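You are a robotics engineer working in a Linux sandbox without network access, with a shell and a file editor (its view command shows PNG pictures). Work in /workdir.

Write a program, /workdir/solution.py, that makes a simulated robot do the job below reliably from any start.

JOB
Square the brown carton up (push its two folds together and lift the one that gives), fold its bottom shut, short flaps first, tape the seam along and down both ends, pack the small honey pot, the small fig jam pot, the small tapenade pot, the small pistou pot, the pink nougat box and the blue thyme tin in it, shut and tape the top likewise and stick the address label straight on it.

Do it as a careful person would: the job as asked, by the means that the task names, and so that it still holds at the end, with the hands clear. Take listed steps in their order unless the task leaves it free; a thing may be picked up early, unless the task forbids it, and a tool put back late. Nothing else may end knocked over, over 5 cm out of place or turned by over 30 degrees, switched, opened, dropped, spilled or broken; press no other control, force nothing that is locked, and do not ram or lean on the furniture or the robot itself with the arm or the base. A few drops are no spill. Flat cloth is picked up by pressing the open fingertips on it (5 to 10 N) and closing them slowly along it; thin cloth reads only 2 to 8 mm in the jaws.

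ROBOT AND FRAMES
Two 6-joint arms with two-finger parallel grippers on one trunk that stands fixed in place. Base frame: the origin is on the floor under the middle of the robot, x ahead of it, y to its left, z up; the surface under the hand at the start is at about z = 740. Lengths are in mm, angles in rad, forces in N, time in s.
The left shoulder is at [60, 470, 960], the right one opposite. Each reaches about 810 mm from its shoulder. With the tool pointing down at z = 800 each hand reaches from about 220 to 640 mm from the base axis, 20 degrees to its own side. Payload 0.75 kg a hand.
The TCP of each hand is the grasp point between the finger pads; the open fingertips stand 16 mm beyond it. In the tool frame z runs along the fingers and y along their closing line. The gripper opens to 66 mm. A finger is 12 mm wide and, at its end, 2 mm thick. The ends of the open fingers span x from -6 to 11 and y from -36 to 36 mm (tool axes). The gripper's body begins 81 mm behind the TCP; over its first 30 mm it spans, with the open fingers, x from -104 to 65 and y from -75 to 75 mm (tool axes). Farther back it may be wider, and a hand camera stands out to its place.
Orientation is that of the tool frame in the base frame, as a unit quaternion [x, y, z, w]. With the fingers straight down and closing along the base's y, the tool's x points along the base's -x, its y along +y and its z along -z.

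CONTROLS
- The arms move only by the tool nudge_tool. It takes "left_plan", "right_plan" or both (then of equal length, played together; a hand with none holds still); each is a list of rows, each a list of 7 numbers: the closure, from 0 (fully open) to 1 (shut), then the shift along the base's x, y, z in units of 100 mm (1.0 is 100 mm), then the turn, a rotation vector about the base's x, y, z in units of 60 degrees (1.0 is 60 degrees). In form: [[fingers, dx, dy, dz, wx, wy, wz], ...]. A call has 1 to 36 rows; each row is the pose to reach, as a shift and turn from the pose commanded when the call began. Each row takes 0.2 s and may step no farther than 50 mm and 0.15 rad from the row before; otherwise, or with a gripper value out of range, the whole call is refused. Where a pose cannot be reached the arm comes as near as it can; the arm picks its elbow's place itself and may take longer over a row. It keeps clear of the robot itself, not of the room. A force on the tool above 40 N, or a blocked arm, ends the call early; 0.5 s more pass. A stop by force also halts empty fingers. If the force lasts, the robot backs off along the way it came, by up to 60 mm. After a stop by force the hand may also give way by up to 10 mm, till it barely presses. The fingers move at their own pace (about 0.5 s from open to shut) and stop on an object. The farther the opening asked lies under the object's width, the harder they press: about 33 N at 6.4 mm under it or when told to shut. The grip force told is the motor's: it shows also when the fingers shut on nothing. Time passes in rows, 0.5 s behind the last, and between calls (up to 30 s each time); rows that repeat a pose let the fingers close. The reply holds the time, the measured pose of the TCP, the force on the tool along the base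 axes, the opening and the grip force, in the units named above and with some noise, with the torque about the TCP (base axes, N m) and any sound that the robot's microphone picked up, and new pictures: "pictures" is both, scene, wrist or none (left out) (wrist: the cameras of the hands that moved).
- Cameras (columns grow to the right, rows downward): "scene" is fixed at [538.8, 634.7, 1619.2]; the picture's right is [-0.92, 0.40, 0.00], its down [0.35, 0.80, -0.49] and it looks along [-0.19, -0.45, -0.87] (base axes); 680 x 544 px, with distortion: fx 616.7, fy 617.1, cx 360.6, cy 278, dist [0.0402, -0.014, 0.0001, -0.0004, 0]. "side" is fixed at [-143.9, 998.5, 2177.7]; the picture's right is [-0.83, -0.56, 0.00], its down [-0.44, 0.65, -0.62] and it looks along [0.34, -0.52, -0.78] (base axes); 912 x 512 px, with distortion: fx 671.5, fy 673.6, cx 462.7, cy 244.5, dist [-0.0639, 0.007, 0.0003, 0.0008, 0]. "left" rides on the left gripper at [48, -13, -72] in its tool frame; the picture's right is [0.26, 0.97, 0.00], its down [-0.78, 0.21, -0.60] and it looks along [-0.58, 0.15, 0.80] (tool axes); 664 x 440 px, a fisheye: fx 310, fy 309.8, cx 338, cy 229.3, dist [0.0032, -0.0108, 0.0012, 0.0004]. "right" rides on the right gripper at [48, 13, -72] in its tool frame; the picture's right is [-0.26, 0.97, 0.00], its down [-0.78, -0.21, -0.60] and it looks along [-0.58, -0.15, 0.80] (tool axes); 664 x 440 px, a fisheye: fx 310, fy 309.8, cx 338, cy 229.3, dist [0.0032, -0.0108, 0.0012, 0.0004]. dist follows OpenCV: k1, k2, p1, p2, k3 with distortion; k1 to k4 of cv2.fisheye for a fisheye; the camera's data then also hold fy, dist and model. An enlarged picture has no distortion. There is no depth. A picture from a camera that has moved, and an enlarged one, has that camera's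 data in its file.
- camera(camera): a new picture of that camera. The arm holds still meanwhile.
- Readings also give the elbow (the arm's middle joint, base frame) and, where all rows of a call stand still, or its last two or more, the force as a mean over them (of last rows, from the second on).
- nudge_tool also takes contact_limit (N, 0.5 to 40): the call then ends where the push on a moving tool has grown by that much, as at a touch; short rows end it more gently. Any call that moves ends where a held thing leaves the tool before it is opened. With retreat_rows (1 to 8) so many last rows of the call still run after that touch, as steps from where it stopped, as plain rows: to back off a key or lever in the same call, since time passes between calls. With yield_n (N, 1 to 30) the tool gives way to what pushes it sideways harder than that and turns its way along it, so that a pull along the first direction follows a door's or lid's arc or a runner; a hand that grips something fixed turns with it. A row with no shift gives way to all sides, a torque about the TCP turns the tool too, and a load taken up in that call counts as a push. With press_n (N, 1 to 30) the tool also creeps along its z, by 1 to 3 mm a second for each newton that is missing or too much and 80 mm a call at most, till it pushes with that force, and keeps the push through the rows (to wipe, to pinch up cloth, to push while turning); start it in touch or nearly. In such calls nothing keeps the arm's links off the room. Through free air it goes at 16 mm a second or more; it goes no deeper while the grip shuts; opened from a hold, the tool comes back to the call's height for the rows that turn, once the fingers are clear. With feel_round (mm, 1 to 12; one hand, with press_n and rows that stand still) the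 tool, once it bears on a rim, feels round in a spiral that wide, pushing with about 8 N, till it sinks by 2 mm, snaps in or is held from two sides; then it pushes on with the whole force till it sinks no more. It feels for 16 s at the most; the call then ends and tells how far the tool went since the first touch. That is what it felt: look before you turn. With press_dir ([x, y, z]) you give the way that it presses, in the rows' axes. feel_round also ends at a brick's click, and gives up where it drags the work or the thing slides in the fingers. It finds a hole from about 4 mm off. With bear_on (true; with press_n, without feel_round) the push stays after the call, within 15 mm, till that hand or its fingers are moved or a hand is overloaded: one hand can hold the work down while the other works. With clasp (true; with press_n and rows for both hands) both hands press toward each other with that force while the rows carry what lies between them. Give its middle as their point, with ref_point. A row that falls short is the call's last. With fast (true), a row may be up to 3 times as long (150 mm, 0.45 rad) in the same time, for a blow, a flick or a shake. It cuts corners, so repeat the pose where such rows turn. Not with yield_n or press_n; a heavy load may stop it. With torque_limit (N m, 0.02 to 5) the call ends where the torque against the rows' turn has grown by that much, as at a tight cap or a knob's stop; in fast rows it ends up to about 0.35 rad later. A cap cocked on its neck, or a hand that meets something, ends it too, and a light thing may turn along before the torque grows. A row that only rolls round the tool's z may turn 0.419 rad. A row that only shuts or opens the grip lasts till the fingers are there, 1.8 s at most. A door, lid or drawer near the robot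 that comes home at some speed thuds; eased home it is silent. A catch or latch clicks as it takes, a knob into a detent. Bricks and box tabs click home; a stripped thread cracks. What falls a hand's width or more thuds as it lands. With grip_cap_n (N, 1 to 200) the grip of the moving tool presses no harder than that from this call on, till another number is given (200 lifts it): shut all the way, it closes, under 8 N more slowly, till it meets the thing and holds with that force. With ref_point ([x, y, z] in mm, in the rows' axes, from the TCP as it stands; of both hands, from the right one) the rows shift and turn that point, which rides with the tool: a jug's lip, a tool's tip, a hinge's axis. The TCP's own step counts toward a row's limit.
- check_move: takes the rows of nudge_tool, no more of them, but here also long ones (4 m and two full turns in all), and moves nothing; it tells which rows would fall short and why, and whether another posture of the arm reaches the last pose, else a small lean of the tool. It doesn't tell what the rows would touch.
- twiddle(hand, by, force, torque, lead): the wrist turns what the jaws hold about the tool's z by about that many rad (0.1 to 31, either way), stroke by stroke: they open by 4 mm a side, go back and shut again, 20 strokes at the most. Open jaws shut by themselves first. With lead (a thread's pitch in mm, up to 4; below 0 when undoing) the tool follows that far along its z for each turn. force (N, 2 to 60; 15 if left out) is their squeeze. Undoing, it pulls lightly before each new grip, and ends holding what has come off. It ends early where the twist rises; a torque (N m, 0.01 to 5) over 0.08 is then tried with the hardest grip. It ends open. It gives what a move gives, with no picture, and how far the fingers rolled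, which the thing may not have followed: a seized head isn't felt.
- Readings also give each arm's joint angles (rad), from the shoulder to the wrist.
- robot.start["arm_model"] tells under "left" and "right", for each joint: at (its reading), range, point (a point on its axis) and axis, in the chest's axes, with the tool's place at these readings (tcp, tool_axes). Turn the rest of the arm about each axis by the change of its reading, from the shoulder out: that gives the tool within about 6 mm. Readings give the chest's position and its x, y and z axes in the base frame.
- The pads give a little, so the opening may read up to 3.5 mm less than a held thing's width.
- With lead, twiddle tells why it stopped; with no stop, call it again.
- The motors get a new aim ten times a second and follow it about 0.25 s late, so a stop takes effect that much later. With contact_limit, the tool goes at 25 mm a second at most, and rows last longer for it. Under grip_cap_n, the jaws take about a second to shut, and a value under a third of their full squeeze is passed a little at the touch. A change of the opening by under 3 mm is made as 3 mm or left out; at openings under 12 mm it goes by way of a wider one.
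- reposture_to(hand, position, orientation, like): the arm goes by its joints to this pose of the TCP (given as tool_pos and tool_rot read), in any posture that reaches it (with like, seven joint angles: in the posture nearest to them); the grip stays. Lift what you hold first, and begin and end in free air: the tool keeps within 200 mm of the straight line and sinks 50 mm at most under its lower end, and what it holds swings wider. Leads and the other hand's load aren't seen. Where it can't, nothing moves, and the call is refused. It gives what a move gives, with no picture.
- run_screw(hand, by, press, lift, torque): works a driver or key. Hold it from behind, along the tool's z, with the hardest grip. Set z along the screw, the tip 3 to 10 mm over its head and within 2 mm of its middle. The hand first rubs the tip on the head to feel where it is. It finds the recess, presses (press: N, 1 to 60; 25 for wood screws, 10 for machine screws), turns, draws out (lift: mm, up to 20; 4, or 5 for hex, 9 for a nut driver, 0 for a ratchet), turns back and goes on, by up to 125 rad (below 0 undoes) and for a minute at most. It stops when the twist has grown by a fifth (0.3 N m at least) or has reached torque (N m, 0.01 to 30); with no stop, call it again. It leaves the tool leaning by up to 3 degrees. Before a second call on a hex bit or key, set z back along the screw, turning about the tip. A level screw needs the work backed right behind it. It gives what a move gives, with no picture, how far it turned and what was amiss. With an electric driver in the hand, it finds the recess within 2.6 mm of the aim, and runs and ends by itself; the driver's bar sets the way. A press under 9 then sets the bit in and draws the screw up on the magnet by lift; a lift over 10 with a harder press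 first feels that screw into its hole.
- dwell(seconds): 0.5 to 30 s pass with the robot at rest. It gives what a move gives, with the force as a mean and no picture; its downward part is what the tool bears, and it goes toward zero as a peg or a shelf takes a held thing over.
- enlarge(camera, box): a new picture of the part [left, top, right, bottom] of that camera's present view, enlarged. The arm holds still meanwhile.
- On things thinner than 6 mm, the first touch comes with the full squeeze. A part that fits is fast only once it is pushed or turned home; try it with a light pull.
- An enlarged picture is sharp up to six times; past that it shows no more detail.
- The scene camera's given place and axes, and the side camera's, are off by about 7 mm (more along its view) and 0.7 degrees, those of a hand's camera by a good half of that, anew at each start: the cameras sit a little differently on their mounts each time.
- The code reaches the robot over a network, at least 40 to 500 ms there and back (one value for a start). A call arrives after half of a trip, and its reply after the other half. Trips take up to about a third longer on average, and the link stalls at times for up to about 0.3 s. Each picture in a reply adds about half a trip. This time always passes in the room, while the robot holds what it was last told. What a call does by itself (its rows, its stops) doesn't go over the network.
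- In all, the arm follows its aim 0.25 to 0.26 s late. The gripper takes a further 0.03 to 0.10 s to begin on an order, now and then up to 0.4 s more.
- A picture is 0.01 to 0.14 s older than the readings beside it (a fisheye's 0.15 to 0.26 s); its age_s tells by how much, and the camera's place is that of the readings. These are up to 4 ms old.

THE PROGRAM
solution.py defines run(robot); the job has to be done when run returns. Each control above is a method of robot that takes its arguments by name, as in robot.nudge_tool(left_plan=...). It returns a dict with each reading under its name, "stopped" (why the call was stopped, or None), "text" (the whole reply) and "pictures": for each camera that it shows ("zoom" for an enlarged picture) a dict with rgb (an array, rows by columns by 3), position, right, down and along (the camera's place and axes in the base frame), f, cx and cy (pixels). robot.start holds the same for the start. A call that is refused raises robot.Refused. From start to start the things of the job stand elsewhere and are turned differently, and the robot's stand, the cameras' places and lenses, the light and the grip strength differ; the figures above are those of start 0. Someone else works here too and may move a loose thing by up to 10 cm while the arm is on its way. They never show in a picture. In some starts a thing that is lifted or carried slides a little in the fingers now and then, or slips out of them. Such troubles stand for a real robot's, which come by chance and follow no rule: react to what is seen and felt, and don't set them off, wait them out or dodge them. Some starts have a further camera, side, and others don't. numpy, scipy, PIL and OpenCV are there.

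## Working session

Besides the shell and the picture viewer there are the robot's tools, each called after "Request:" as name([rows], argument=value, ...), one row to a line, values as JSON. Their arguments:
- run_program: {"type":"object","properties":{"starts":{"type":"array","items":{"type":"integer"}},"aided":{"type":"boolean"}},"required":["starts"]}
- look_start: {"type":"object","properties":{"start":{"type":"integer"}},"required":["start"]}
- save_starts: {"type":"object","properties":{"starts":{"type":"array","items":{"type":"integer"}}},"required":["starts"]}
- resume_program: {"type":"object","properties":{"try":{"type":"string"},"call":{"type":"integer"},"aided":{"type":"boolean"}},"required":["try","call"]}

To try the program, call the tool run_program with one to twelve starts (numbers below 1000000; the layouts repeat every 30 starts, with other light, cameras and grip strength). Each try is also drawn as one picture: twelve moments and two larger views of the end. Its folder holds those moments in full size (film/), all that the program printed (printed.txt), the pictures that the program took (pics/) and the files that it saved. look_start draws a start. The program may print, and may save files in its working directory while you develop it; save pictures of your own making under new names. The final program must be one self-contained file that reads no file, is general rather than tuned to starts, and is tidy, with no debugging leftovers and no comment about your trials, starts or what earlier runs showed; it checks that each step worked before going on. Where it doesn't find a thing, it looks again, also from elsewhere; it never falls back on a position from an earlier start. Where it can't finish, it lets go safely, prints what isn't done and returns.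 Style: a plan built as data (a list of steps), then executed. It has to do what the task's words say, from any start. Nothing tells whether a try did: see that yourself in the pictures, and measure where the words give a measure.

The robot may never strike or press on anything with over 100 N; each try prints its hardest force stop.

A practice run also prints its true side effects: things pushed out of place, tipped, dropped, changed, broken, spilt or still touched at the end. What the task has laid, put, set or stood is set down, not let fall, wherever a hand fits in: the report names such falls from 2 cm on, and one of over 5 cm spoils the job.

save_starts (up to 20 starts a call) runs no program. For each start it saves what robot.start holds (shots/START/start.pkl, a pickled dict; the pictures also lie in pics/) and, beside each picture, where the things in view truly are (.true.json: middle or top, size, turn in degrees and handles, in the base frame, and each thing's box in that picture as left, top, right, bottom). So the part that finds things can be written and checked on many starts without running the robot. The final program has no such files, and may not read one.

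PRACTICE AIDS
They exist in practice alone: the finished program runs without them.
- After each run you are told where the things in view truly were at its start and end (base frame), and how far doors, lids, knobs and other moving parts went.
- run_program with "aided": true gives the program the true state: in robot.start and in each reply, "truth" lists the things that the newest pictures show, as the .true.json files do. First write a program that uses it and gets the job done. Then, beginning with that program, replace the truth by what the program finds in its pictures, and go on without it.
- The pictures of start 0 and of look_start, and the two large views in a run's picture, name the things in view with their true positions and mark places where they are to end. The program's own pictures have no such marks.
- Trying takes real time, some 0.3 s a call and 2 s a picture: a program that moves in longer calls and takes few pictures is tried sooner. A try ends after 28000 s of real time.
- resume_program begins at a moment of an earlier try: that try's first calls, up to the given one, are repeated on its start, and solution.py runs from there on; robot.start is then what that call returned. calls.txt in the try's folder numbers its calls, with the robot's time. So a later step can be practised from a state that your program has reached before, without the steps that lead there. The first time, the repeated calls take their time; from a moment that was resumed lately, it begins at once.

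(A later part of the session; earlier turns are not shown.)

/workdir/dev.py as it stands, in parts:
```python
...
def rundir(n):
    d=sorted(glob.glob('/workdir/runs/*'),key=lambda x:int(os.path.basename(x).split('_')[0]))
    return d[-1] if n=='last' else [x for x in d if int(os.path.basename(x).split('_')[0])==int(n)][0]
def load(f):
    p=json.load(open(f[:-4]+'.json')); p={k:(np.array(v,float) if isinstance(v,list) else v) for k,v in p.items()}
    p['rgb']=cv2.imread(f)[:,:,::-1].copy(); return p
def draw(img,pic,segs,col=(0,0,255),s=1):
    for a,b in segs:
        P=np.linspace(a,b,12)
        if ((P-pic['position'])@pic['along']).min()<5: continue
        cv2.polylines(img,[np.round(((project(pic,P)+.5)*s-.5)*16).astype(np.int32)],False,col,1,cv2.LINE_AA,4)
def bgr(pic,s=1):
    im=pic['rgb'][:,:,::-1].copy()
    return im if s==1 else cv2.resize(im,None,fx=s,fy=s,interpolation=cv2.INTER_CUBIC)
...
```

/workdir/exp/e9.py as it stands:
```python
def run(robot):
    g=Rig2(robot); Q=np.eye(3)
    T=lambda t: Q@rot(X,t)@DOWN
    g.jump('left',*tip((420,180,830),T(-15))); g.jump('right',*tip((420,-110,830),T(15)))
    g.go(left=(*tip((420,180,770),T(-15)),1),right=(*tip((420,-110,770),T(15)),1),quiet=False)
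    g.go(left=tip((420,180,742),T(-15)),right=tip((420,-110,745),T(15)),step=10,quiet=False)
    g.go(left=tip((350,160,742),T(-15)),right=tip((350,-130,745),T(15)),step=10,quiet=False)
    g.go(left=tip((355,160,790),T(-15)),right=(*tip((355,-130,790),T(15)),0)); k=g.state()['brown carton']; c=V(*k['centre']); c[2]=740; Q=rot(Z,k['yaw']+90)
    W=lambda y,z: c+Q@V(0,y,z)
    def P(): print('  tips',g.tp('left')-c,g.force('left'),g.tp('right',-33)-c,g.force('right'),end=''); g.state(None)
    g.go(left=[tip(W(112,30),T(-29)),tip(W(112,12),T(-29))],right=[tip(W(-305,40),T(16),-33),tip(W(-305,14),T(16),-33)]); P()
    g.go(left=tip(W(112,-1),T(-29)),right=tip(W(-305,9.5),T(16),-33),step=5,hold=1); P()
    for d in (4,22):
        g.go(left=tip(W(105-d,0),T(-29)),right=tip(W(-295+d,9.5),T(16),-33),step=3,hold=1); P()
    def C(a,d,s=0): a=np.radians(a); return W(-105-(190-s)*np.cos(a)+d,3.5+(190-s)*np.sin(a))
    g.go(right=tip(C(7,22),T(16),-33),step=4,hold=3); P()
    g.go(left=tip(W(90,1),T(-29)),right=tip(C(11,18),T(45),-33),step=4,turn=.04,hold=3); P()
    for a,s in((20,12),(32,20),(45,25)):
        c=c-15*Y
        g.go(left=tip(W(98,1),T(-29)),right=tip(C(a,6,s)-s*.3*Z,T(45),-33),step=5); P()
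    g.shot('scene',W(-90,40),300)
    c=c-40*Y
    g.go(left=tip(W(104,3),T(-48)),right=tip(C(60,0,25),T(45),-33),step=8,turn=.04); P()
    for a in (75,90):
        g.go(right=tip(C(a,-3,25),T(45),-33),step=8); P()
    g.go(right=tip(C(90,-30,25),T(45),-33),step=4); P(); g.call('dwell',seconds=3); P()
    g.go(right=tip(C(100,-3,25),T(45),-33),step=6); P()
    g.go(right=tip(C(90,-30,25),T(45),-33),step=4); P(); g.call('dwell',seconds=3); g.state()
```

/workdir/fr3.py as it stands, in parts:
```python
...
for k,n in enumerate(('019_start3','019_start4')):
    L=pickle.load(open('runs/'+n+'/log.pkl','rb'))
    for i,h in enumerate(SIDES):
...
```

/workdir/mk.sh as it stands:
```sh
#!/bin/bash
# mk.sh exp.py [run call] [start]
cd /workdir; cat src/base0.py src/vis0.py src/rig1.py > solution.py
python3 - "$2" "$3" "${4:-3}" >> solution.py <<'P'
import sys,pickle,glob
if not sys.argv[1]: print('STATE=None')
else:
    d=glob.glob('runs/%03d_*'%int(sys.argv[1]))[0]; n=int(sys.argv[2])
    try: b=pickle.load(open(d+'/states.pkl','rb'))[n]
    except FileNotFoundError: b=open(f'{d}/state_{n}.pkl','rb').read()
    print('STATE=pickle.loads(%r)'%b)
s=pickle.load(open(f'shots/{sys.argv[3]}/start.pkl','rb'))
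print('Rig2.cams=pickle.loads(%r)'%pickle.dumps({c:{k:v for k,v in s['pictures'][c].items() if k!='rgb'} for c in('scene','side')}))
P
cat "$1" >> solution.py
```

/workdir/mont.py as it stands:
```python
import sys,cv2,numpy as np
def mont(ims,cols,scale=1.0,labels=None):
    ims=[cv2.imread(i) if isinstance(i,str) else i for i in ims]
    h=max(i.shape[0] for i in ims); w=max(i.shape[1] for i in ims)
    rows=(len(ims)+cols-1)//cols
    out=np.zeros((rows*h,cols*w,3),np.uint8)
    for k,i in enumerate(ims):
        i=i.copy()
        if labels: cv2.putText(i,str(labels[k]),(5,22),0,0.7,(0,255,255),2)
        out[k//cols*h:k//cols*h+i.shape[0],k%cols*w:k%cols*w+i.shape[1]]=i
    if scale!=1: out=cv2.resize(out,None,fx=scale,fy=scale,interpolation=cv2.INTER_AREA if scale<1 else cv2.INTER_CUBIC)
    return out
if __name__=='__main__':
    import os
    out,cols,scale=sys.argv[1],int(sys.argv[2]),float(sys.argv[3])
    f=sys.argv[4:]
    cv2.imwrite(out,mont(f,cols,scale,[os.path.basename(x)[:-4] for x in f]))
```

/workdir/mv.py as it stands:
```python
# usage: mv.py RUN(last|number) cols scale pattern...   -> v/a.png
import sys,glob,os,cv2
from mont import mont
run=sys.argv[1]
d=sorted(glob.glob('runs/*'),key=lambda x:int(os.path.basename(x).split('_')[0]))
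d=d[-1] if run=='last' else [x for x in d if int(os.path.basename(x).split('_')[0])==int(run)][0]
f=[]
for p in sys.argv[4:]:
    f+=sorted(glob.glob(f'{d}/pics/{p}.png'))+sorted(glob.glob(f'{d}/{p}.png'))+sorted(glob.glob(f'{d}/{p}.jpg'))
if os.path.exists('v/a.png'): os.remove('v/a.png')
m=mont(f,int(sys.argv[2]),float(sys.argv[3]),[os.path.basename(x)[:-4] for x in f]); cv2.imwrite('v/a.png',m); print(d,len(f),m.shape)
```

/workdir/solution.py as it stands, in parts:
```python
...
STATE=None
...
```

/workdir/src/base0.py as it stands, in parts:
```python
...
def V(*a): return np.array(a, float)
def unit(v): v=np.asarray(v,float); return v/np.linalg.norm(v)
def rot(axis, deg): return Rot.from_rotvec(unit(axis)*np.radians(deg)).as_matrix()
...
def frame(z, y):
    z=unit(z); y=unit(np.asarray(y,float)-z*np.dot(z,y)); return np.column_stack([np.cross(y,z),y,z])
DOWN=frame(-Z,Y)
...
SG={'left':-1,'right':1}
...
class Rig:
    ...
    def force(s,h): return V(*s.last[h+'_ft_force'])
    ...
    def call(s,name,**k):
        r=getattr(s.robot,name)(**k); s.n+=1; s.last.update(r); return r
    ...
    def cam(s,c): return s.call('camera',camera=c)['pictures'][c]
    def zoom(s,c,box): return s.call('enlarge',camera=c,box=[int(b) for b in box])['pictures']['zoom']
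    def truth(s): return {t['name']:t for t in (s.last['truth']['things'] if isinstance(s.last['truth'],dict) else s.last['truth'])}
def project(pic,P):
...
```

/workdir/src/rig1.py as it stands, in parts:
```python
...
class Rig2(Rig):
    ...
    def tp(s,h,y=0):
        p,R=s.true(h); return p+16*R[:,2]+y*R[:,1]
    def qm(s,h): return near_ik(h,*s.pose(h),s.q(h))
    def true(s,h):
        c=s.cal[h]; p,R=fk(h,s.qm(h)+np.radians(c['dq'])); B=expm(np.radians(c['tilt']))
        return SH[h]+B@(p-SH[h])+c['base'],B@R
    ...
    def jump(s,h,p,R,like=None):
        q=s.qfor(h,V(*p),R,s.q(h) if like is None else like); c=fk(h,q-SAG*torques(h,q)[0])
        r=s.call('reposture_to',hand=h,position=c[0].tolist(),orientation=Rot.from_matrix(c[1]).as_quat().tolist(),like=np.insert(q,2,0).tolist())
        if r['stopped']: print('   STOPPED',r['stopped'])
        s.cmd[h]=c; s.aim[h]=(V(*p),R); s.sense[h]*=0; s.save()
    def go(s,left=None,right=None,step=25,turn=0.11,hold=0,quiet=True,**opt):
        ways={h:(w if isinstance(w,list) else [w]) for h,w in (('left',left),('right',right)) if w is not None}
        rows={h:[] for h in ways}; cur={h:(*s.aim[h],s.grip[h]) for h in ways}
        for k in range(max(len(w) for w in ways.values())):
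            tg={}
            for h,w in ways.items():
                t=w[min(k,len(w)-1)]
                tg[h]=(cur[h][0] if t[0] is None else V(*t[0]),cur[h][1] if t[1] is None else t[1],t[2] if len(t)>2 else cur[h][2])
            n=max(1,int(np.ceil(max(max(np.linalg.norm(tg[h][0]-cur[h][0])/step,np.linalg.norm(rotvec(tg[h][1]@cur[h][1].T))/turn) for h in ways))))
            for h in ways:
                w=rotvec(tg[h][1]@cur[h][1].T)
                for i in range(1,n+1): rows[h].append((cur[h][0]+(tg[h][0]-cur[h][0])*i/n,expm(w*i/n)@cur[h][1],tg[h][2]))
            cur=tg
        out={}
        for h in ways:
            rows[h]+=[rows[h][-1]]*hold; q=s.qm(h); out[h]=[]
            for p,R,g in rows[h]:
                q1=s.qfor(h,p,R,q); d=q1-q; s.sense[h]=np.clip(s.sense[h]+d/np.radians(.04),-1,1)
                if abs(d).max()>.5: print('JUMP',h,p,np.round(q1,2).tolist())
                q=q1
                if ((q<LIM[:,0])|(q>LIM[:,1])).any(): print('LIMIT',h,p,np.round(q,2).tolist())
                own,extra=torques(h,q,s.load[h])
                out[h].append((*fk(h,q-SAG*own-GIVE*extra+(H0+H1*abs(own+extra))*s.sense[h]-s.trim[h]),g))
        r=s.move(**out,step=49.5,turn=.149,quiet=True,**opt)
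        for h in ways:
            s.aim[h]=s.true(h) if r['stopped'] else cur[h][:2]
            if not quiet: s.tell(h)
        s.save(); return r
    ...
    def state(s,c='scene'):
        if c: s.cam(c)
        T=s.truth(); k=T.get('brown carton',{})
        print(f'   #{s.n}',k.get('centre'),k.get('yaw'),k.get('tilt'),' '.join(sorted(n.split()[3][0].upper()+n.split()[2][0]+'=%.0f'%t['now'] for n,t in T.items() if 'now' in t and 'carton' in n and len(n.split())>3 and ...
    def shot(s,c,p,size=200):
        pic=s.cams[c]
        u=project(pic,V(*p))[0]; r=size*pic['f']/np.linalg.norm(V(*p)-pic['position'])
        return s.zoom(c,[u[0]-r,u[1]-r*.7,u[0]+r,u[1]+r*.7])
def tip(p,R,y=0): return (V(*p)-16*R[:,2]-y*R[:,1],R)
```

```bash
cd /workdir; head -12 runs/020_start3/printed.txt
```

```text
#3 t6 l at [419.9 183.8 785.6] err [-0.1 -0.3  0.1] [-0.1 -0.  -0.1] F [ 1.  -1.1  3. ] gap 0.0 26.0
#3 t6 r at [ 420.3 -113.3  786.2] err [0.3 0.8 0.7] [-0.  -0.1 -0. ] F [1.  1.4 3.1] gap 0.0 25.9
#4 t8 l at [420.4 183.4 763.9] err [ 0.4 -0.7  6.5] [-0.3 -0.3 -0.3] F [-3.6  3.4 12.4] gap 0.0 25.7
#4 t8 r at [ 420.4 -113.1  768.5] err [0.4 1.  8. ] [0.3 0.1 0. ] F [-5.5 -4.8 14.3] gap 0.0 26.1
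#5 t10 l at [359.2 165.9 764.2] err [9.2 1.7 6.8] [-0.6 -1.1  0.9] F [ 7.3 -2.   0.9] gap 0.0 25.9
#5 t10 r at [ 360.2 -133.1  769.5] err [10.2  1.   9. ] [ 1.1 -1.5 -0.5] F [7.5 2.9 2.5] gap 0.0 26.3
   #7 [381.0, 102.0, 742.0] -89.0 0 Wb=178 Wl=2
  tips [ -1.4 110.9  13.3] [-3.7  0.8  4.8] [   5.3 -306.4   13.5] [-1.5 -0.9  3.3]   #8 [381.0, 102.0, 742.0] -89.0 0 Wb=178 Wl=2
  tips [  1.7 110.8   8.4] [-11.2   5.8  24.3] [   3.9 -305.5    8.8] [-3.4 -3.2  2.6]   #9 [381.0, 102.0, 742.0] -89.0 0 Wb=178 Wl=2
  tips [ 5.9 99.9 11.3] [-8.7  6.1 21.5] [   5.  -292.5    9.1] [-5.1 -6.3  2.4]   #10 [381.0, 103.0, 742.0] -89.0 0 Wb=178 Wl=2
  tips [ 2.5 76.9  8.8] [-5.5  3.5 12.8] [   5.4 -277.2    9.5] [-6.5 -7.6  3.1]   #11 [382.0, 118.0, 742.0] -89.0 0 Wb=178 Wl=2
  tips [ 2.7 76.6  8.7] [-4.6  3.5 11.8] [   3.6 -270.7   26.5] [-0.6 -0.5 -5.3]   #12 [382.0, 118.0, 742.0] -89.0 0 Wb=178 Wl=2
```

```bash
cd /workdir; cat > exp/t.py <<'E'
def run(robot):
    g=Rig2(robot,state=STATE)
    g.shot('scene',(385,270,770),130); g.shot('side',(385,270,770),130); g.cam('left')
    g.go(right=((380,-60,880),frame((0,1,-.5),(1,0,0)),0)); g.zoom('right',[200,20,480,230])
E
./mk.sh exp/t.py 20 9
```

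```text
(no output)
```

Request:
resume_program(try="runs/020_start3", call=9, aided=true)

```text
start 3: the program ran to its end; ended at 22 s after 5 calls; force stops 0; side effects: pc honey is still touched; picture: runs/021_start3/film.png
truly, at the start (base frame, mm): brown carton middle [440.0, 125.0, 742.0], turned -90.0 degrees; small honey pot middle [395.0, 328.0, 769.0], turned -179.0 degrees; brown carton inside top [400.0, 125.0, 838.0], turned -90.0 degrees; small fig jam pot middle [307.0, 326.0, 769.0], turned -179.0 degrees; small tapenade pot middle [393.0, 410.0, 769.0], turned -179.0 degrees; small pistou pot middle [305.0, 408.0, 769.0], turned -179.0 degrees; pink nougat box middle [392.0, 492.0, 762.0], turned -179.0 degrees; blue thyme tin middle [304.0, 490.0, 765.0], turned -179.0 degrees; address label middle [492.0, -265.0, 815.0], turned -90.0 degrees; brown carton back bottom flap middle [346.0, -65.0, 752.0], turned to 0.0 degrees (shut 90.0, open 0.0); brown carton back wall middle [440.0, -65.0, 752.0], turned to 178.0 degrees (shut 90.0, open 0.0); brown carton left bottom flap middle [350.0, 135.0, 749.0], turned to 0.0 degrees (shut 90.0, open 0.0); brown carton front bottom flap middle [346.0, 125.0, 742.0], turned to 0.0 degrees (shut 90.0, open 0.0); brown carton left wall middle [440.0, 135.0, 749.0], turned to 2.0 degrees (shut 90.0, open 0.0); preserves board middle [349.0, 409.0, 744.0], turned -179.0 degrees; brown carton back top flap middle [534.0, -65.0, 752.0], turned to 0.0 degrees (shut 90.0, open 0.0)
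truly, at the end (base frame, mm): brown carton middle [381.0, 102.0, 742.0], turned -89.0 degrees; small honey pot middle [396.0, 327.0, 769.0], turned -179.0 degrees; brown carton inside top [341.0, 101.0, 838.0], turned -89.0 degrees; small fig jam pot middle [308.0, 326.0, 769.0], turned -179.0 degrees; small tapenade pot middle [394.0, 409.0, 769.0], turned -179.0 degrees; small pistou pot middle [306.0, 408.0, 769.0], turned -179.0 degrees; pink nougat box middle [393.0, 491.0, 762.0], turned -179.0 degrees; blue thyme tin middle [305.0, 490.0, 765.0], turned -179.0 degrees; address label middle [492.0, -265.0, 815.0], turned -90.0 degrees; brown carton left wall middle [381.0, 112.0, 749.0], turned to 2.0 degrees (shut 90.0, open 0.0); brown carton back wall middle [384.0, -88.0, 752.0], turned to 178.0 degrees (shut 90.0, open 0.0); brown carton left top flap middle [471.0, 114.0, 749.0], turned to 0.0 degrees (shut 90.0, open 0.0); brown carton left bottom flap middle [291.0, 110.0, 749.0], turned to 0.0 degrees (shut 90.0, open 0.0); brown carton front top flap middle [475.0, 104.0, 742.0], turned to -0.0 degrees (shut 90.0, open 0.0); brown carton front bottom flap middle [287.0, 100.0, 742.0], turned to 0.0 degrees (shut 90.0, open 0.0); brown carton back bottom flap middle [290.0, -90.0, 752.0], turned to 0.0 degrees (shut 90.0, open 0.0)
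truly, parts that move: brown carton back bottom flap turns from 90 (shut) to 0 (open) degrees: 0 at the start, 0 to 0 on the way, 0 at the end; brown carton back wall turns from 90 (shut) to 0 (open) degrees: 178 at the start, 178 to 178 on the way, 178 at the end; brown carton left bottom flap turns from 90 (shut) to 0 (open) degrees: 0 at the start, 0 to 0 on the way, 0 at the end; brown carton front bottom flap turns from 90 (shut) to 0 (open) degrees: 0 at the start, 0 to 0 on the way, 0 at the end; brown carton left wall turns from 90 (shut) to 0 (open) degrees: 2 at the start, 2 to 2 on the way, 2 at the end; brown carton back top flap turns from 90 (shut) to 0 (open) degrees: 0 at the start, 0 to 0 on the way, 0 at the end; brown carton left top flap turns from 90 (shut) to 0 (open) degrees: 0 at the start, 0 to 0 on the way, 0 at the end; brown carton front top flap turns from 90 (shut) to 0 (open) degrees: 0 at the start, 0 to 0 on the way, -0 at the end
```

```bash
cd /workdir; python3 mv.py last 2 0.75 '*zoom*' '01*left'
```

```text
runs/021_start3 4 (996, 1368, 3)
```

View /workdir/v/a.png

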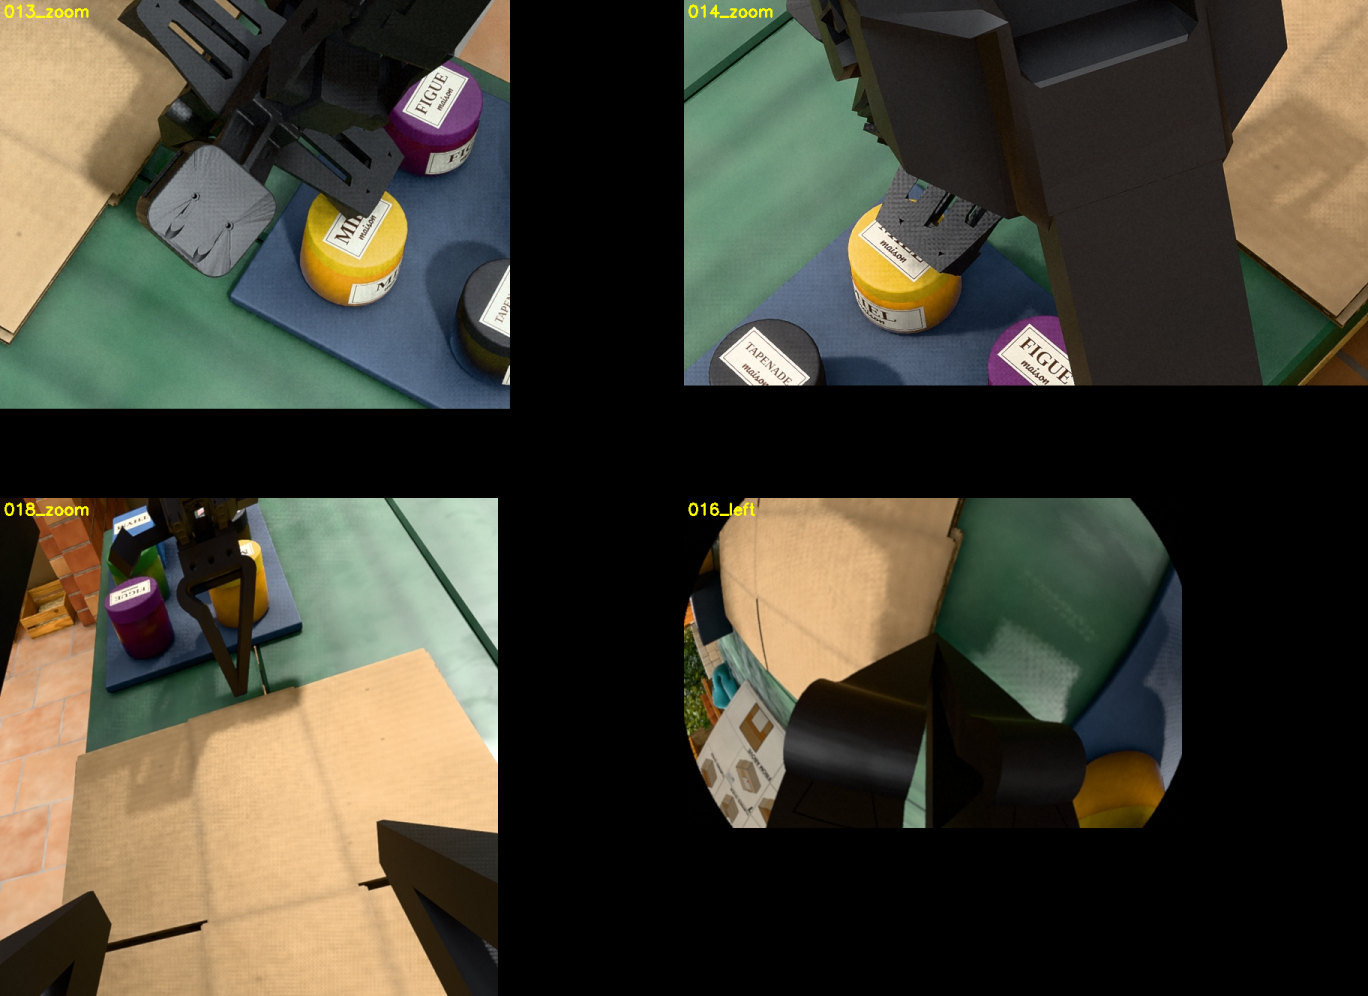

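```bash
cd /workdir; cat > exp/t.py <<'E'
def run(robot):
    g=Rig2(robot); cam=V(*g.cams['scene']['position']); L=[]
    g.jump('left',(250,520,1000),rot(Y,-30)@DOWN)
    p=V(440,20,940); v=unit(p-cam)
    z=unit(np.cross(v,np.cross(V(.7,.7,-.2),v)))
    for y in (v,np.cross(z,v)):
        R=frame(z,y)
        if (R@V(1,0,0))[2]>0: R=frame(z,-y)
        g.jump('right',p,R); g.go(right=(None,None),quiet=False)
        pic=g.shot('scene',p-70*z,150); L.append((pic,g.true('right')))
    pickle.dump(L,open('log.pkl','wb'))
E
./mk.sh exp/t.py; cat > t2.py <<'E'
from dev import *
L=pickle.load(open(rundir('last')+'/log.pkl','rb')); ims=[]
for k,(pic,(p,R)) in enumerate(L):
    a=np.arange(-130,130,.4); b=np.arange(-210,40,.4); A,B=np.meshgrid(a,b)
    P=p+A[...,None]*R[:,k]+B[...,None]*R[:,2]; uv=project(pic,P.reshape(-1,3)).reshape(*A.shape,2).astype(np.float32)
    im=cv2.remap((255*(bgr(pic)/255.)**.55).astype(np.uint8),uv[...,0],uv[...,1],cv2.INTER_LINEAR)
    for x in range(-120,130,20): u=int((x+130)/.4); im[::3,u]=(0,255,255); cv2.putText(im,str(x),(u-10,615),0,.35,(0,0,255))
    for z in range(-200,40,20): u=int((z+210)/.4); im[u,::3]=(0,255,255); cv2.putText(im,str(z),(0,u),0,.35,(0,0,255))
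    ims.append(im); print(R.T@(V(*pic['position'])-p))
cv2.imwrite('v/a.png',np.hstack(ims))
E
```

```text
(no output)
```

Request:
run_program(starts=[3], aided=true)

```text
start 3: the program ran to its end; ended at 10 s after 7 calls; force stops 0; side effects: none; picture: runs/022_start3/film.png
truly, at the start (base frame, mm): brown carton middle [440.0, 125.0, 742.0], turned -90.0 degrees; small honey pot middle [395.0, 328.0, 769.0], turned -179.0 degrees; brown carton inside top [400.0, 125.0, 838.0], turned -90.0 degrees; small fig jam pot middle [307.0, 326.0, 769.0], turned -179.0 degrees; small tapenade pot middle [393.0, 410.0, 769.0], turned -179.0 degrees; small pistou pot middle [305.0, 408.0, 769.0], turned -179.0 degrees; pink nougat box middle [392.0, 492.0, 762.0], turned -179.0 degrees; blue thyme tin middle [304.0, 490.0, 765.0], turned -179.0 degrees; address label middle [492.0, -265.0, 815.0], turned -90.0 degrees; brown carton back bottom flap middle [346.0, -65.0, 752.0], turned to 0.0 degrees (shut 90.0, open 0.0); brown carton back wall middle [440.0, -65.0, 752.0], turned to 178.0 degrees (shut 90.0, open 0.0); brown carton left bottom flap middle [350.0, 135.0, 749.0], turned to 0.0 degrees (shut 90.0, open 0.0); brown carton front bottom flap middle [346.0, 125.0, 742.0], turned to 0.0 degrees (shut 90.0, open 0.0); brown carton left wall middle [440.0, 135.0, 749.0], turned to 2.0 degrees (shut 90.0, open 0.0); preserves board middle [349.0, 409.0, 744.0], turned -179.0 degrees; brown carton back top flap middle [534.0, -65.0, 752.0], turned to 0.0 degrees (shut 90.0, open 0.0)
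truly, at the end (base frame, mm): brown carton middle [440.0, 125.0, 742.0], turned -90.0 degrees; small honey pot middle [395.0, 328.0, 769.0], turned -179.0 degrees; brown carton inside top [400.0, 125.0, 838.0], turned -90.0 degrees; small fig jam pot middle [307.0, 326.0, 769.0], turned -179.0 degrees; small tapenade pot middle [393.0, 410.0, 769.0], turned -179.0 degrees; small pistou pot middle [305.0, 408.0, 769.0], turned -179.0 degrees; pink nougat box middle [392.0, 492.0, 762.0], turned -179.0 degrees; blue thyme tin middle [304.0, 490.0, 765.0], turned -179.0 degrees; address label middle [492.0, -265.0, 815.0], turned -90.0 degrees; brown carton back wall middle [440.0, -65.0, 752.0], turned to 178.0 degrees (shut 90.0, open 0.0); brown carton left wall middle [440.0, 135.0, 749.0], turned to 2.0 degrees (shut 90.0, open 0.0); brown carton back top flap middle [534.0, -65.0, 752.0], turned to 0.0 degrees (shut 90.0, open 0.0); brown carton back bottom flap middle [346.0, -65.0, 752.0], turned to 0.0 degrees (shut 90.0, open 0.0); brown carton left top flap middle [530.0, 135.0, 749.0], turned to 0.0 degrees (shut 90.0, open 0.0); brown carton left bottom flap middle [350.0, 135.0, 749.0], turned to 0.0 degrees (shut 90.0, open 0.0); brown carton front top flap middle [534.0, 125.0, 742.0], turned to 0.0 degrees (shut 90.0, open 0.0)
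truly, parts that move: brown carton back bottom flap turns from 90 (shut) to 0 (open) degrees: 0 at the start, 0 to 0 on the way, 0 at the end; brown carton back wall turns from 90 (shut) to 0 (open) degrees: 178 at the start, 178 to 178 on the way, 178 at the end; brown carton left bottom flap turns from 90 (shut) to 0 (open) degrees: 0 at the start, 0 to 0 on the way, 0 at the end; brown carton front bottom flap turns from 90 (shut) to 0 (open) degrees: 0 at the start, 0 to 0 on the way, 0 at the end; brown carton left wall turns from 90 (shut) to 0 (open) degrees: 2 at the start, 2 to 2 on the way, 2 at the end; brown carton back top flap turns from 90 (shut) to 0 (open) degrees: 0 at the start, 0 to 0 on the way, 0 at the end; brown carton left top flap turns from 90 (shut) to 0 (open) degrees: 0 at the start, 0 to 0 on the way, 0 at the end; brown carton front top flap turns from 90 (shut) to 0 (open) degrees: 0 at the start, 0 to 0 on the way, 0 at the end
#3 t6 r at [440.   19.9 940. ] err [-0.  -0.1 -0. ] [-0.2 -0.   0.4] F [ 6.6  9.9 -1.9] gap 66.0 0.1
#6 t10 r at [440.2  20.  940.3] err [ 0.2 -0.   0.3] [-0.1 -0.2 -0.2] F [-4.2 -8.5  1.5] gap 66.0 0.0
```

```bash
cd /workdir; python3 t2.py
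```

```text
[ -6.4 889.5  -1.8]
[-889.1    0.1    1.3]
```

View /workdir/v/a.png

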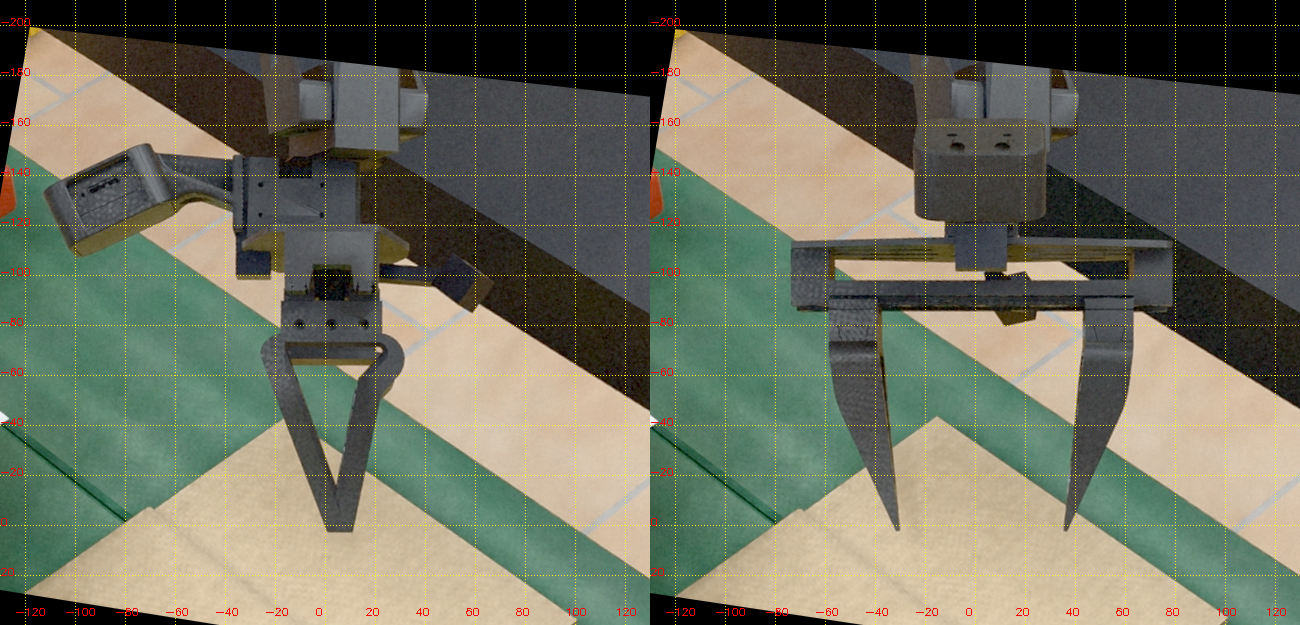

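```bash
cd /workdir
python3 - <<'E'
s=open('exp/e9.py').read()
a=s.index("    g.go(left=[tip(W(112,30)")
s='''def run(robot):
    g=Rig2(robot,state=STATE); k=g.state(None)['brown carton']; c=V(*k['centre']); c[2]=740; Q=rot(Z,k['yaw']+90)
    T=lambda t: Q@rot(X,t)@DOWN
    W=lambda y,z: c+Q@V(0,y,z)
    def L(y,z,t): R=Q@rot(X,-t)@rot(Z,90)@DOWN; return (W(y,z)-R@V(9,0,16),R)
    def P(): p,R=g.true('left'); print('  tips',p+R@V(9,0,16)-c,g.force('left'),g.tp('right',-33)-c,g.force('right'),end=''); g.state(None)
    g.go(left=[L(112,40,22),L(112,14,22)],right=[tip(W(-305,40),T(16),-33),tip(W(-305,14),T(16),-33)]); P()
    g.go(left=L(112,2.5,22),right=tip(W(-305,9.5),T(16),-33),step=5,hold=1); P()
    for d in (4,22):
        g.go(left=L(105-d,3,22),right=tip(W(-295+d,9.5),T(16),-33),step=3,hold=1); P()
    def C(a,d,s=0): a=np.radians(a); return W(-105-(190-s)*np.cos(a)+d,3.5+(190-s)*np.sin(a))
    g.go(right=tip(C(7,22),T(16),-33),step=4,hold=3); P()
    g.go(left=L(90,4,24),right=tip(C(11,18),T(45),-33),step=4,turn=.04,hold=3); P()
    for a,s in((20,12),(32,20),(45,25)):
        c=c-12*Y
        g.go(left=L(98,4,24),right=tip(C(a,6,s)-s*.3*Z,T(45),-33),step=5); P()
    g.shot('scene',W(-90,40),300)
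    c=c-40*Y
    g.go(left=L(104,4,24),right=tip(C(60,0,25),T(45),-33),step=8,turn=.04); P()
    g.go(left=L(107,8,41),turn=.04); P()
    for a in (75,90):
        g.go(right=tip(C(a,-3,25),T(45),-33),step=8); P()
    g.go(right=tip(C(90,-30,25),T(45),-33),step=4); P(); g.call('dwell',seconds=3); g.state()
'''
open('exp/e9.py','w').write(s)
E
./mk.sh exp/e9.py 20 7
```

```text
(no output)
```

Request:
resume_program(try="runs/020_start3", call=7, aided=true)

```text
start 3: the program ran to its end; ended at 51 s after 17 calls; force stops 1, the hardest at 57 N; side effects: pc carton right is still touched; pc carton left is still touched; pc honey is still touched; picture: runs/023_start3/film.png
truly, at the start (base frame, mm): brown carton middle [440.0, 125.0, 742.0], turned -90.0 degrees; small honey pot middle [395.0, 328.0, 769.0], turned -179.0 degrees; brown carton inside top [400.0, 125.0, 838.0], turned -90.0 degrees; small fig jam pot middle [307.0, 326.0, 769.0], turned -179.0 degrees; small tapenade pot middle [393.0, 410.0, 769.0], turned -179.0 degrees; small pistou pot middle [305.0, 408.0, 769.0], turned -179.0 degrees; pink nougat box middle [392.0, 492.0, 762.0], turned -179.0 degrees; blue thyme tin middle [304.0, 490.0, 765.0], turned -179.0 degrees; address label middle [492.0, -265.0, 815.0], turned -90.0 degrees; brown carton back bottom flap middle [346.0, -65.0, 752.0], turned to 0.0 degrees (shut 90.0, open 0.0); brown carton back wall middle [440.0, -65.0, 752.0], turned to 178.0 degrees (shut 90.0, open 0.0); brown carton left bottom flap middle [350.0, 135.0, 749.0], turned to 0.0 degrees (shut 90.0, open 0.0); brown carton front bottom flap middle [346.0, 125.0, 742.0], turned to 0.0 degrees (shut 90.0, open 0.0); brown carton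 left wall middle [440.0, 135.0, 749.0], turned to 2.0 degrees (shut 90.0, open 0.0); preserves board middle [349.0, 409.0, 744.0], turned -179.0 degrees; brown carton back top flap middle [534.0, -65.0, 752.0], turned to 0.0 degrees (shut 90.0, open 0.0)
truly, at the end (base frame, mm): brown carton middle [399.0, 40.0, 753.0], turned -90.0 degrees; small honey pot middle [395.0, 329.0, 769.0], turned -178.0 degrees; brown carton inside top [360.0, 29.0, 849.0], turned -90.0 degrees; small fig jam pot middle [307.0, 326.0, 769.0], turned -179.0 degrees; small tapenade pot middle [393.0, 410.0, 769.0], turned -179.0 degrees; small pistou pot middle [305.0, 408.0, 769.0], turned -179.0 degrees; pink nougat box middle [392.0, 492.0, 762.0], turned -179.0 degrees; blue thyme tin middle [304.0, 490.0, 765.0], turned -179.0 degrees; address label middle [492.0, -265.0, 815.0], turned -90.0 degrees; brown carton back wall middle [399.0, -18.0, 938.0], turned to 101.4 degrees (shut 90.0, open 0.0); brown carton left wall middle [400.0, 117.0, 858.0], turned to 78.6 degrees (shut 90.0, open 0.0); brown carton right wall middle [398.0, -96.0, 834.0], turned to 78.6 degrees (shut 90.0, open 0.0); brown carton left bottom flap middle [310.0, 117.0, 858.0], turned to 0.0 degrees (shut 90.0, open 0.0); brown carton left top flap middle [490.0, 116.0, 858.0], turned to 0.0 degrees (shut 90.0, open 0.0); brown carton back top flap middle [493.0, -19.0, 938.0], turned to 0.0 degrees (shut 90.0, open 0.0); brown carton back bottom flap middle [305.0, -18.0, 938.0], turned to 0.0 degrees (shut 90.0, open 0.0)
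truly, parts that move: brown carton back bottom flap turns from 90 (shut) to 0 (open) degrees: 0 at the start, 0 to 0 on the way, 0 at the end; brown carton back wall turns from 90 (shut) to 0 (open) degrees: 178 at the start, 92 to 178 on the way, 101.4 at the end; brown carton left bottom flap turns from 90 (shut) to 0 (open) degrees: 0 at the start, 0 to 0 on the way, 0 at the end; brown carton front bottom flap turns from 90 (shut) to 0 (open) degrees: 0 at the start, 0 to 0 on the way, 0 at the end; brown carton left wall turns from 90 (shut) to 0 (open) degrees: 2 at the start, 2 to 88 on the way, 78.6 at the end; brown carton back top flap turns from 90 (shut) to 0 (open) degrees: 0 at the start, 0 to 0 on the way, 0 at the end; brown carton left top flap turns from 90 (shut) to 0 (open) degrees: 0 at the start, 0 to 0 on the way, 0 at the end; brown carton front top flap turns from 90 (shut) to 0 (open) degrees: 0 at the start, 0 to 0.2 on the way, 0.2 at the end
   #7 [381.0, 102.0, 742.0] -89.0 0 Wb=178 Wl=2
  tips [ -3.  111.4  14. ] [-1.3 -0.3  3.6] [   5.4 -304.9   15.2] [2.  1.5 3.3]   #8 [381.0, 102.0, 742.0] -89.0 0 Wb=178 Wl=2
  tips [ -2.8 112.1   3.7] [-7.3  3.7  9.5] [   7.5 -304.4   10.4] [-2.6 -1.4  3.7]   #9 [381.0, 102.0, 742.0] -89.0 0 Wb=178 Wl=2
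  tips [  1.2 106.4   3.8] [-6.1  7.2  5.2] [   5.5 -292.2    8.8] [-5.7 -5.5  2.8]   #10 [381.0, 103.0, 742.0] -89.0 0 Wb=178 Wl=2
  tips [  7.9 103.8   3.9] [-11.2  21.6  15. ] [   8.8 -293.7    8. ] [-10.6 -19.    9.2]   #11 [387.0, 102.0, 742.0] -90.0 0 Wb=178 Wl=2
  tips [  9.3 103.1   3.7] [-9.8 18.9 12.3] [  10.3 -293.8   18.7] [ -0.9 -13.   -5.3]   #12 [389.0, 101.0, 742.0] -90.0 0 Wb=175 Wl=5
  tips [  9.  104.    4.2] [ 7.3  4.9 -2.6] [  15.6 -291.6   35.4] [ 2.  -8.8  5.2]   #13 [390.0, 102.0, 742.0] -89.0 0 Wb=170 Wl=10
  tips [  8.3 113.1   4. ] [-5.3 13.   5.6] [  13.  -280.    57.2] [ 4.5 -4.6 -5.3]   #14 [389.0, 98.0, 746.0] -89.0 2 Wb=168 Wl=12
  tips [ 11.7 119.3   4.1] [-8.5 19.1 10.5] [  16.  -260.6   86.1] [ -0.7 -11.7  -1.7]   #15 [392.0, 93.0, 742.0] -89.0 0 Wb=154 Wl=26
  tips [ 16.1 126.6   4. ] [-9.8 23.8 14.5] [  21.4 -235.7  116. ] [ -2.6 -14.7   2.8]   #16 [397.0, 87.0, 743.0] -89.0 0 Wb=143 Wl=37
  tips [ 17.9 129.2   3.8] [-5.9 18.6  9.1] [  15.8 -197.4  154.1] [-2.2 -8.2  4.1]   #18 [396.0, 49.0, 743.0] -91.0 1 Wb=127 Wl=53 Wr=53
   STOPPED stopped in row 8 (left hand): the force on the tool passed its limit at 57 N (the readings are from after the stop); the commanded pose is now the measured one
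  tips [ 17.4 116.8  25. ] [-3.6  1.9  2.7] [  19.5 -200.   163.1] [-2.6 -2.   1.3]   #19 [398.0, 38.0, 754.0] -90.0 6 Wb=119 Wl=61 Wr=61
  tips [ 17.3 118.2  24.1] [-4.9  3.9  3.4] [  19.9 -166.3  178.4] [ -7.2 -10.4   9.3]   #20 [399.0, 40.0, 753.0] -90.0 6 Wb=107 Wl=73 Wr=73
  tips [ 17.6 118.4  24. ] [-3.3  4.   4.1] [  20.  -118.5  192.2] [-4.3 -6.  11.9]   #21 [399.0, 40.0, 753.0] -90.0 6 Wb=92 Wl=88 Wr=88
  tips [ 17.9 118.4  23.9] [-3.2  3.6  3. ] [  20.1 -147.6  185.6] [5.3 1.1 6.3]   #22 [399.0, 40.0, 753.0] -90.0 6 Wb=101 Wl=79 Wr=79
   #24 [399.0, 40.0, 753.0] -90.0 6 Wb=101 Wl=79 Wr=79
```

```bash
cd /workdir
cat >> src/rig1.py <<'E'
def grid(x,y,b,n=(3,3,2)): return np.stack(np.meshgrid(np.linspace(*x,n[0]),np.linspace(*y,n[1]),16-np.linspace(*b,n[2])),-1).reshape(-1,3)
def hand_points(h,gap):
    P={'rail':np.vstack([grid((-17,19),(-76,76),(89,105),(2,9,2)),grid((-36,30),(-76,76),(107,118),(3,9,2))]),
       'eye':grid((40,64),(SG[h]*13-12,SG[h]*13+12),(88,110),(2,2,2)),'d405':np.vstack([grid((-104,-65),(-25,25),(111,111),(2,3,1))+V(0,0,-1)*[[0],[16]]*0 if 0 else grid((-104,-104),(-25,25),(111,111),(1,3,1)),grid((-115,-70),(-25,25),(135,155),(3,3,2)),grid((-65,-65),(-25,25),(128,128),(1,3,1))]),
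       'wrist':grid((-32,38),(-40,40),(130,230),(3,3,5))}
    F=[]
    for b,x0,x1,y0,y1 in((20,-9,14,2,10),(38,-16,18,3,18),(55,-22,22,5,25),(70,-28,29,6,26)):
        for sg in(-1,1): F.append(grid((x0,x1),(sg*(gap/2+y0),sg*(gap/2+y1)),(b,b),(3,2,1)))
    P['finger']=np.vstack(F); return P
def box_dist(P,b): c,R,hf=b; d=np.abs((P-c)@R)-hf; return np.linalg.norm(np.maximum(d,0),axis=1)+np.minimum(d.max(1),0)
OBST={'table':(V(600,0,640),np.eye(3),V(355,900,100)),'goods':(V(349,409,765),np.eye(3),V(70,106,25)),'feeder':(V(510,-265,777),np.eye(3),V(75,60,40)),'gun':(V(440,-400,769),np.eye(3),V(154,63,29)),'platform':(V(0,0,780),np.eye(3),V(165,600,53))}
def clear(h,rows,obst,lim=4):
    worst={}
    for p,R,g in rows:
        for n,P in hand_points(h,66*(1-g)).items():
            for o,b in obst.items():
                d=box_dist(p+P@R.T,b).min()
                if d<worst.get((n,o),lim): worst[n,o]=round(d)
    if worst: print('   NEAR',h,worst)
E
python3 - <<'E'
s=open('src/rig1.py').read()
s=s.replace("rows[h]+=[rows[h][-1]]*hold; q=s.qm(h); out[h]=[]","rows[h]+=[rows[h][-1]]*hold; q=s.qm(h); out[h]=[]; clear(h,rows[h],OBST)")
s=s.replace("grid((-104,-65),(-25,25),(111,111),(2,3,1))+V(0,0,-1)*[[0],[16]]*0 if 0 else ","")
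open('src/rig1.py','w').write(s)
E
cat > exp/e11.py <<'E'
def run(robot):
    g=Rig2(robot,state=STATE); k=g.state()['brown carton']; c=V(*k['centre']); c[2]=740; Q=rot(Z,k['yaw']+90)
    T=lambda t: Q@rot(X,t)@DOWN
    W=lambda y,z: c+Q@V(0,y,z)
    def L(y,z,t): R=Q@rot(X,-t)@rot(Z,90)@DOWN; return (W(y,z)-R@V(9,0,16),R)
    def P(): print('  r',g.tp('right',-33)-c,g.force('right'),end=''); g.state(None)
    def C(a,d,s=0): a=np.radians(a); return W(-105-(190-s)*np.cos(a)+d,3.5+(190-s)*np.sin(a))
    g.go(left=L(104,4,24),right=tip(C(70,-3,12),T(45),-33),step=6); P()
    g.go(left=[L(125,10,24),L(150,120,20)],step=10); P()
    for a in (80,90):
        g.go(right=tip(C(a,-3,12),T(45),-33),step=6); P()
    g.go(right=tip(C(90,-40,12),T(45),-33),step=4); P()
    for a in (100,110):
        g.go(right=tip(C(a,-3,12),T(45),-33),step=6); P()
    g.go(right=tip(C(90,-40,12),T(45),-33),step=4); P(); g.call('dwell',seconds=3); g.state()
E
./mk.sh exp/e11.py 23 18
```

```text
(no output)
```

Request:
resume_program(try="runs/023_start3", call=18, aided=true)

```text
start 3: the program ran to its end; ended at 68 s after 11 calls; force stops 0; side effects: none; picture: runs/024_start3/film.png
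truly, at the start (base frame, mm): brown carton middle [440.0, 125.0, 742.0], turned -90.0 degrees; small honey pot middle [395.0, 328.0, 769.0], turned -179.0 degrees; brown carton inside top [400.0, 125.0, 838.0], turned -90.0 degrees; small fig jam pot middle [307.0, 326.0, 769.0], turned -179.0 degrees; small tapenade pot middle [393.0, 410.0, 769.0], turned -179.0 degrees; small pistou pot middle [305.0, 408.0, 769.0], turned -179.0 degrees; pink nougat box middle [392.0, 492.0, 762.0], turned -179.0 degrees; blue thyme tin middle [304.0, 490.0, 765.0], turned -179.0 degrees; address label middle [492.0, -265.0, 815.0], turned -90.0 degrees; brown carton back bottom flap middle [346.0, -65.0, 752.0], turned to 0.0 degrees (shut 90.0, open 0.0); brown carton back wall middle [440.0, -65.0, 752.0], turned to 178.0 degrees (shut 90.0, open 0.0); brown carton left bottom flap middle [350.0, 135.0, 749.0], turned to 0.0 degrees (shut 90.0, open 0.0); brown carton front bottom flap middle [346.0, 125.0, 742.0], turned to 0.0 degrees (shut 90.0, open 0.0); brown carton left wall middle [440.0, 135.0, 749.0], turned to 2.0 degrees (shut 90.0, open 0.0); preserves board middle [349.0, 409.0, 744.0], turned -179.0 degrees; brown carton back top flap middle [534.0, -65.0, 752.0], turned to 0.0 degrees (shut 90.0, open 0.0)
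truly, at the end (base frame, mm): brown carton middle [393.0, 84.0, 742.0], turned -89.0 degrees; small honey pot middle [395.0, 328.0, 769.0], turned -179.0 degrees; brown carton inside top [354.0, 83.0, 838.0], turned -89.0 degrees; small fig jam pot middle [307.0, 326.0, 769.0], turned -179.0 degrees; small tapenade pot middle [393.0, 410.0, 769.0], turned -179.0 degrees; small pistou pot middle [305.0, 408.0, 769.0], turned -179.0 degrees; pink nougat box middle [392.0, 492.0, 762.0], turned -179.0 degrees; blue thyme tin middle [304.0, 490.0, 765.0], turned -179.0 degrees; address label middle [492.0, -265.0, 815.0], turned -90.0 degrees; brown carton left wall middle [393.0, 95.0, 762.0], turned to 9.7 degrees (shut 90.0, open 0.0); brown carton back wall middle [396.0, -104.0, 778.0], turned to 170.3 degrees (shut 90.0, open 0.0); brown carton left top flap middle [483.0, 96.0, 762.0], turned to 0.1 degrees (shut 90.0, open 0.0); brown carton left bottom flap middle [303.0, 94.0, 762.0], turned to 0.0 degrees (shut 90.0, open 0.0); brown carton back bottom flap middle [302.0, -105.0, 778.0], turned to 0.0 degrees (shut 90.0, open 0.0); brown carton back top flap middle [489.0, -102.0, 778.0], turned to 0.1 degrees (shut 90.0, open 0.0); brown carton front top flap middle [487.0, 85.0, 742.0], turned to 0.3 degrees (shut 90.0, open 0.0)
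truly, parts that move: brown carton back bottom flap turns from 90 (shut) to 0 (open) degrees: 0 at the start, 0 to 0 on the way, 0 at the end; brown carton back wall turns from 90 (shut) to 0 (open) degrees: 178 at the start, 110 to 178 on the way, 170.3 at the end; brown carton left bottom flap turns from 90 (shut) to 0 (open) degrees: 0 at the start, 0 to 0 on the way, 0 at the end; brown carton front bottom flap turns from 90 (shut) to 0 (open) degrees: 0 at the start, 0 to 0.4 on the way, 0.4 at the end; brown carton left wall turns from 90 (shut) to 0 (open) degrees: 2 at the start, 2 to 70 on the way, 9.7 at the end; brown carton back top flap turns from 90 (shut) to 0 (open) degrees: 0 at the start, 0 to 0.1 on the way, 0.1 at the end; brown carton left top flap turns from 90 (shut) to 0 (open) degrees: 0 at the start, 0 to 0.1 on the way, 0.1 at the end; brown carton front top flap turns from 90 (shut) to 0 (open) degrees: -0 at the start, -0 to 0.3 on the way, 0.3 at the end
   #19 [396.0, 49.0, 743.0] -91.0 1 Wb=127 Wl=53 Wr=53
  r [   5.  -172.9  181.4] [ -5.1 -10.2  10.3]   #20 [396.0, 48.0, 743.0] -89.0 1 Wb=110 Wl=70 Wr=70
  r [  -0.8 -168.2  173.1] [-2.  -1.9  2.4]   #21 [393.0, 84.0, 742.0] -89.0 0 Wb=170 Wl=10 Wr=10
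  r [  -3.  -139.7  178.3] [-6.3 -5.7 -0.4]   #22 [393.0, 84.0, 742.0] -89.0 0 Wb=170 Wl=10 Wr=10
  r [  -2.2 -108.4  180.6] [-5.6 -5.6  0.5]   #23 [393.0, 84.0, 742.0] -89.0 0 Wb=170 Wl=10 Wr=10
  r [  -2.4 -144.2  181.8] [ 7.7  7.2 -1.1]   #24 [393.0, 84.0, 742.0] -89.0 0 Wb=170 Wl=10 Wr=10
  r [ -2.4 -78.7 178.8] [-6.2 -6.8 -0.7]   #25 [393.0, 84.0, 742.0] -89.0 0 Wb=170 Wl=10
  r [ -2.1 -48.1 169.9] [-6.6 -8.  -0.4]   #26 [393.0, 84.0, 742.0] -89.0 0 Wb=170 Wl=10
  r [  -2.1 -143.9  181.7] [ 7.2  6.8 -0.6]   #27 [393.0, 84.0, 742.0] -89.0 0 Wb=170 Wl=10 Wr=10
   #29 [393.0, 84.0, 742.0] -89.0 0 Wb=170 Wl=10
```

```bash
cd /workdir
cat > exp/e11.py <<'E'
def run(robot):
    g=Rig2(robot,state=STATE); k=g.state()['brown carton']; c=V(*k['centre']); c[2]=740; Q=rot(Z,k['yaw']+90); c=c-25*Y
    T=lambda t: Q@rot(X,t)@DOWN
    W=lambda y,z: c+Q@V(0,y,z)
    def L(y,z,t): R=Q@rot(X,-t)@rot(Z,90)@DOWN; return (W(y,z)-R@V(9,0,16),R)
    def P(): print('  r',g.tp('right',-33)-c,g.tp('right',-33)-g.aim['right'][0]-g.aim['right'][1]@V(0,-33,16),g.force('right'),end=''); g.state(None)
    def C(a,s=0): a=np.radians(a); return W(-105-(190-s)*np.cos(a),3.5+(190-s)*np.sin(a))
    g.go(left=L(90,4,27),right=tip(C(65,5),T(45),-33),step=6); P()
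    g.go(right=tip(C(80,10),T(40),-33),step=6); P()
    g.go(right=tip(C(84,22),T(35),-33),step=6); P(); k=g.truth()['brown carton']; c=V(*k['centre']); c[2]=740
    g.go(left=[L(125,10,27),L(200,180,15),L(260,300,0)],step=10); P()
    for a in (95,110):
        g.go(right=tip(C(a,18),T(30),-33),step=6); P()
    for a in (90,70,50):
        g.go(right=tip(C(a,0),T(35),-33),step=6); P()
    g.state()
E
./mk.sh exp/e11.py 23 18
```

```text
(no output)
```

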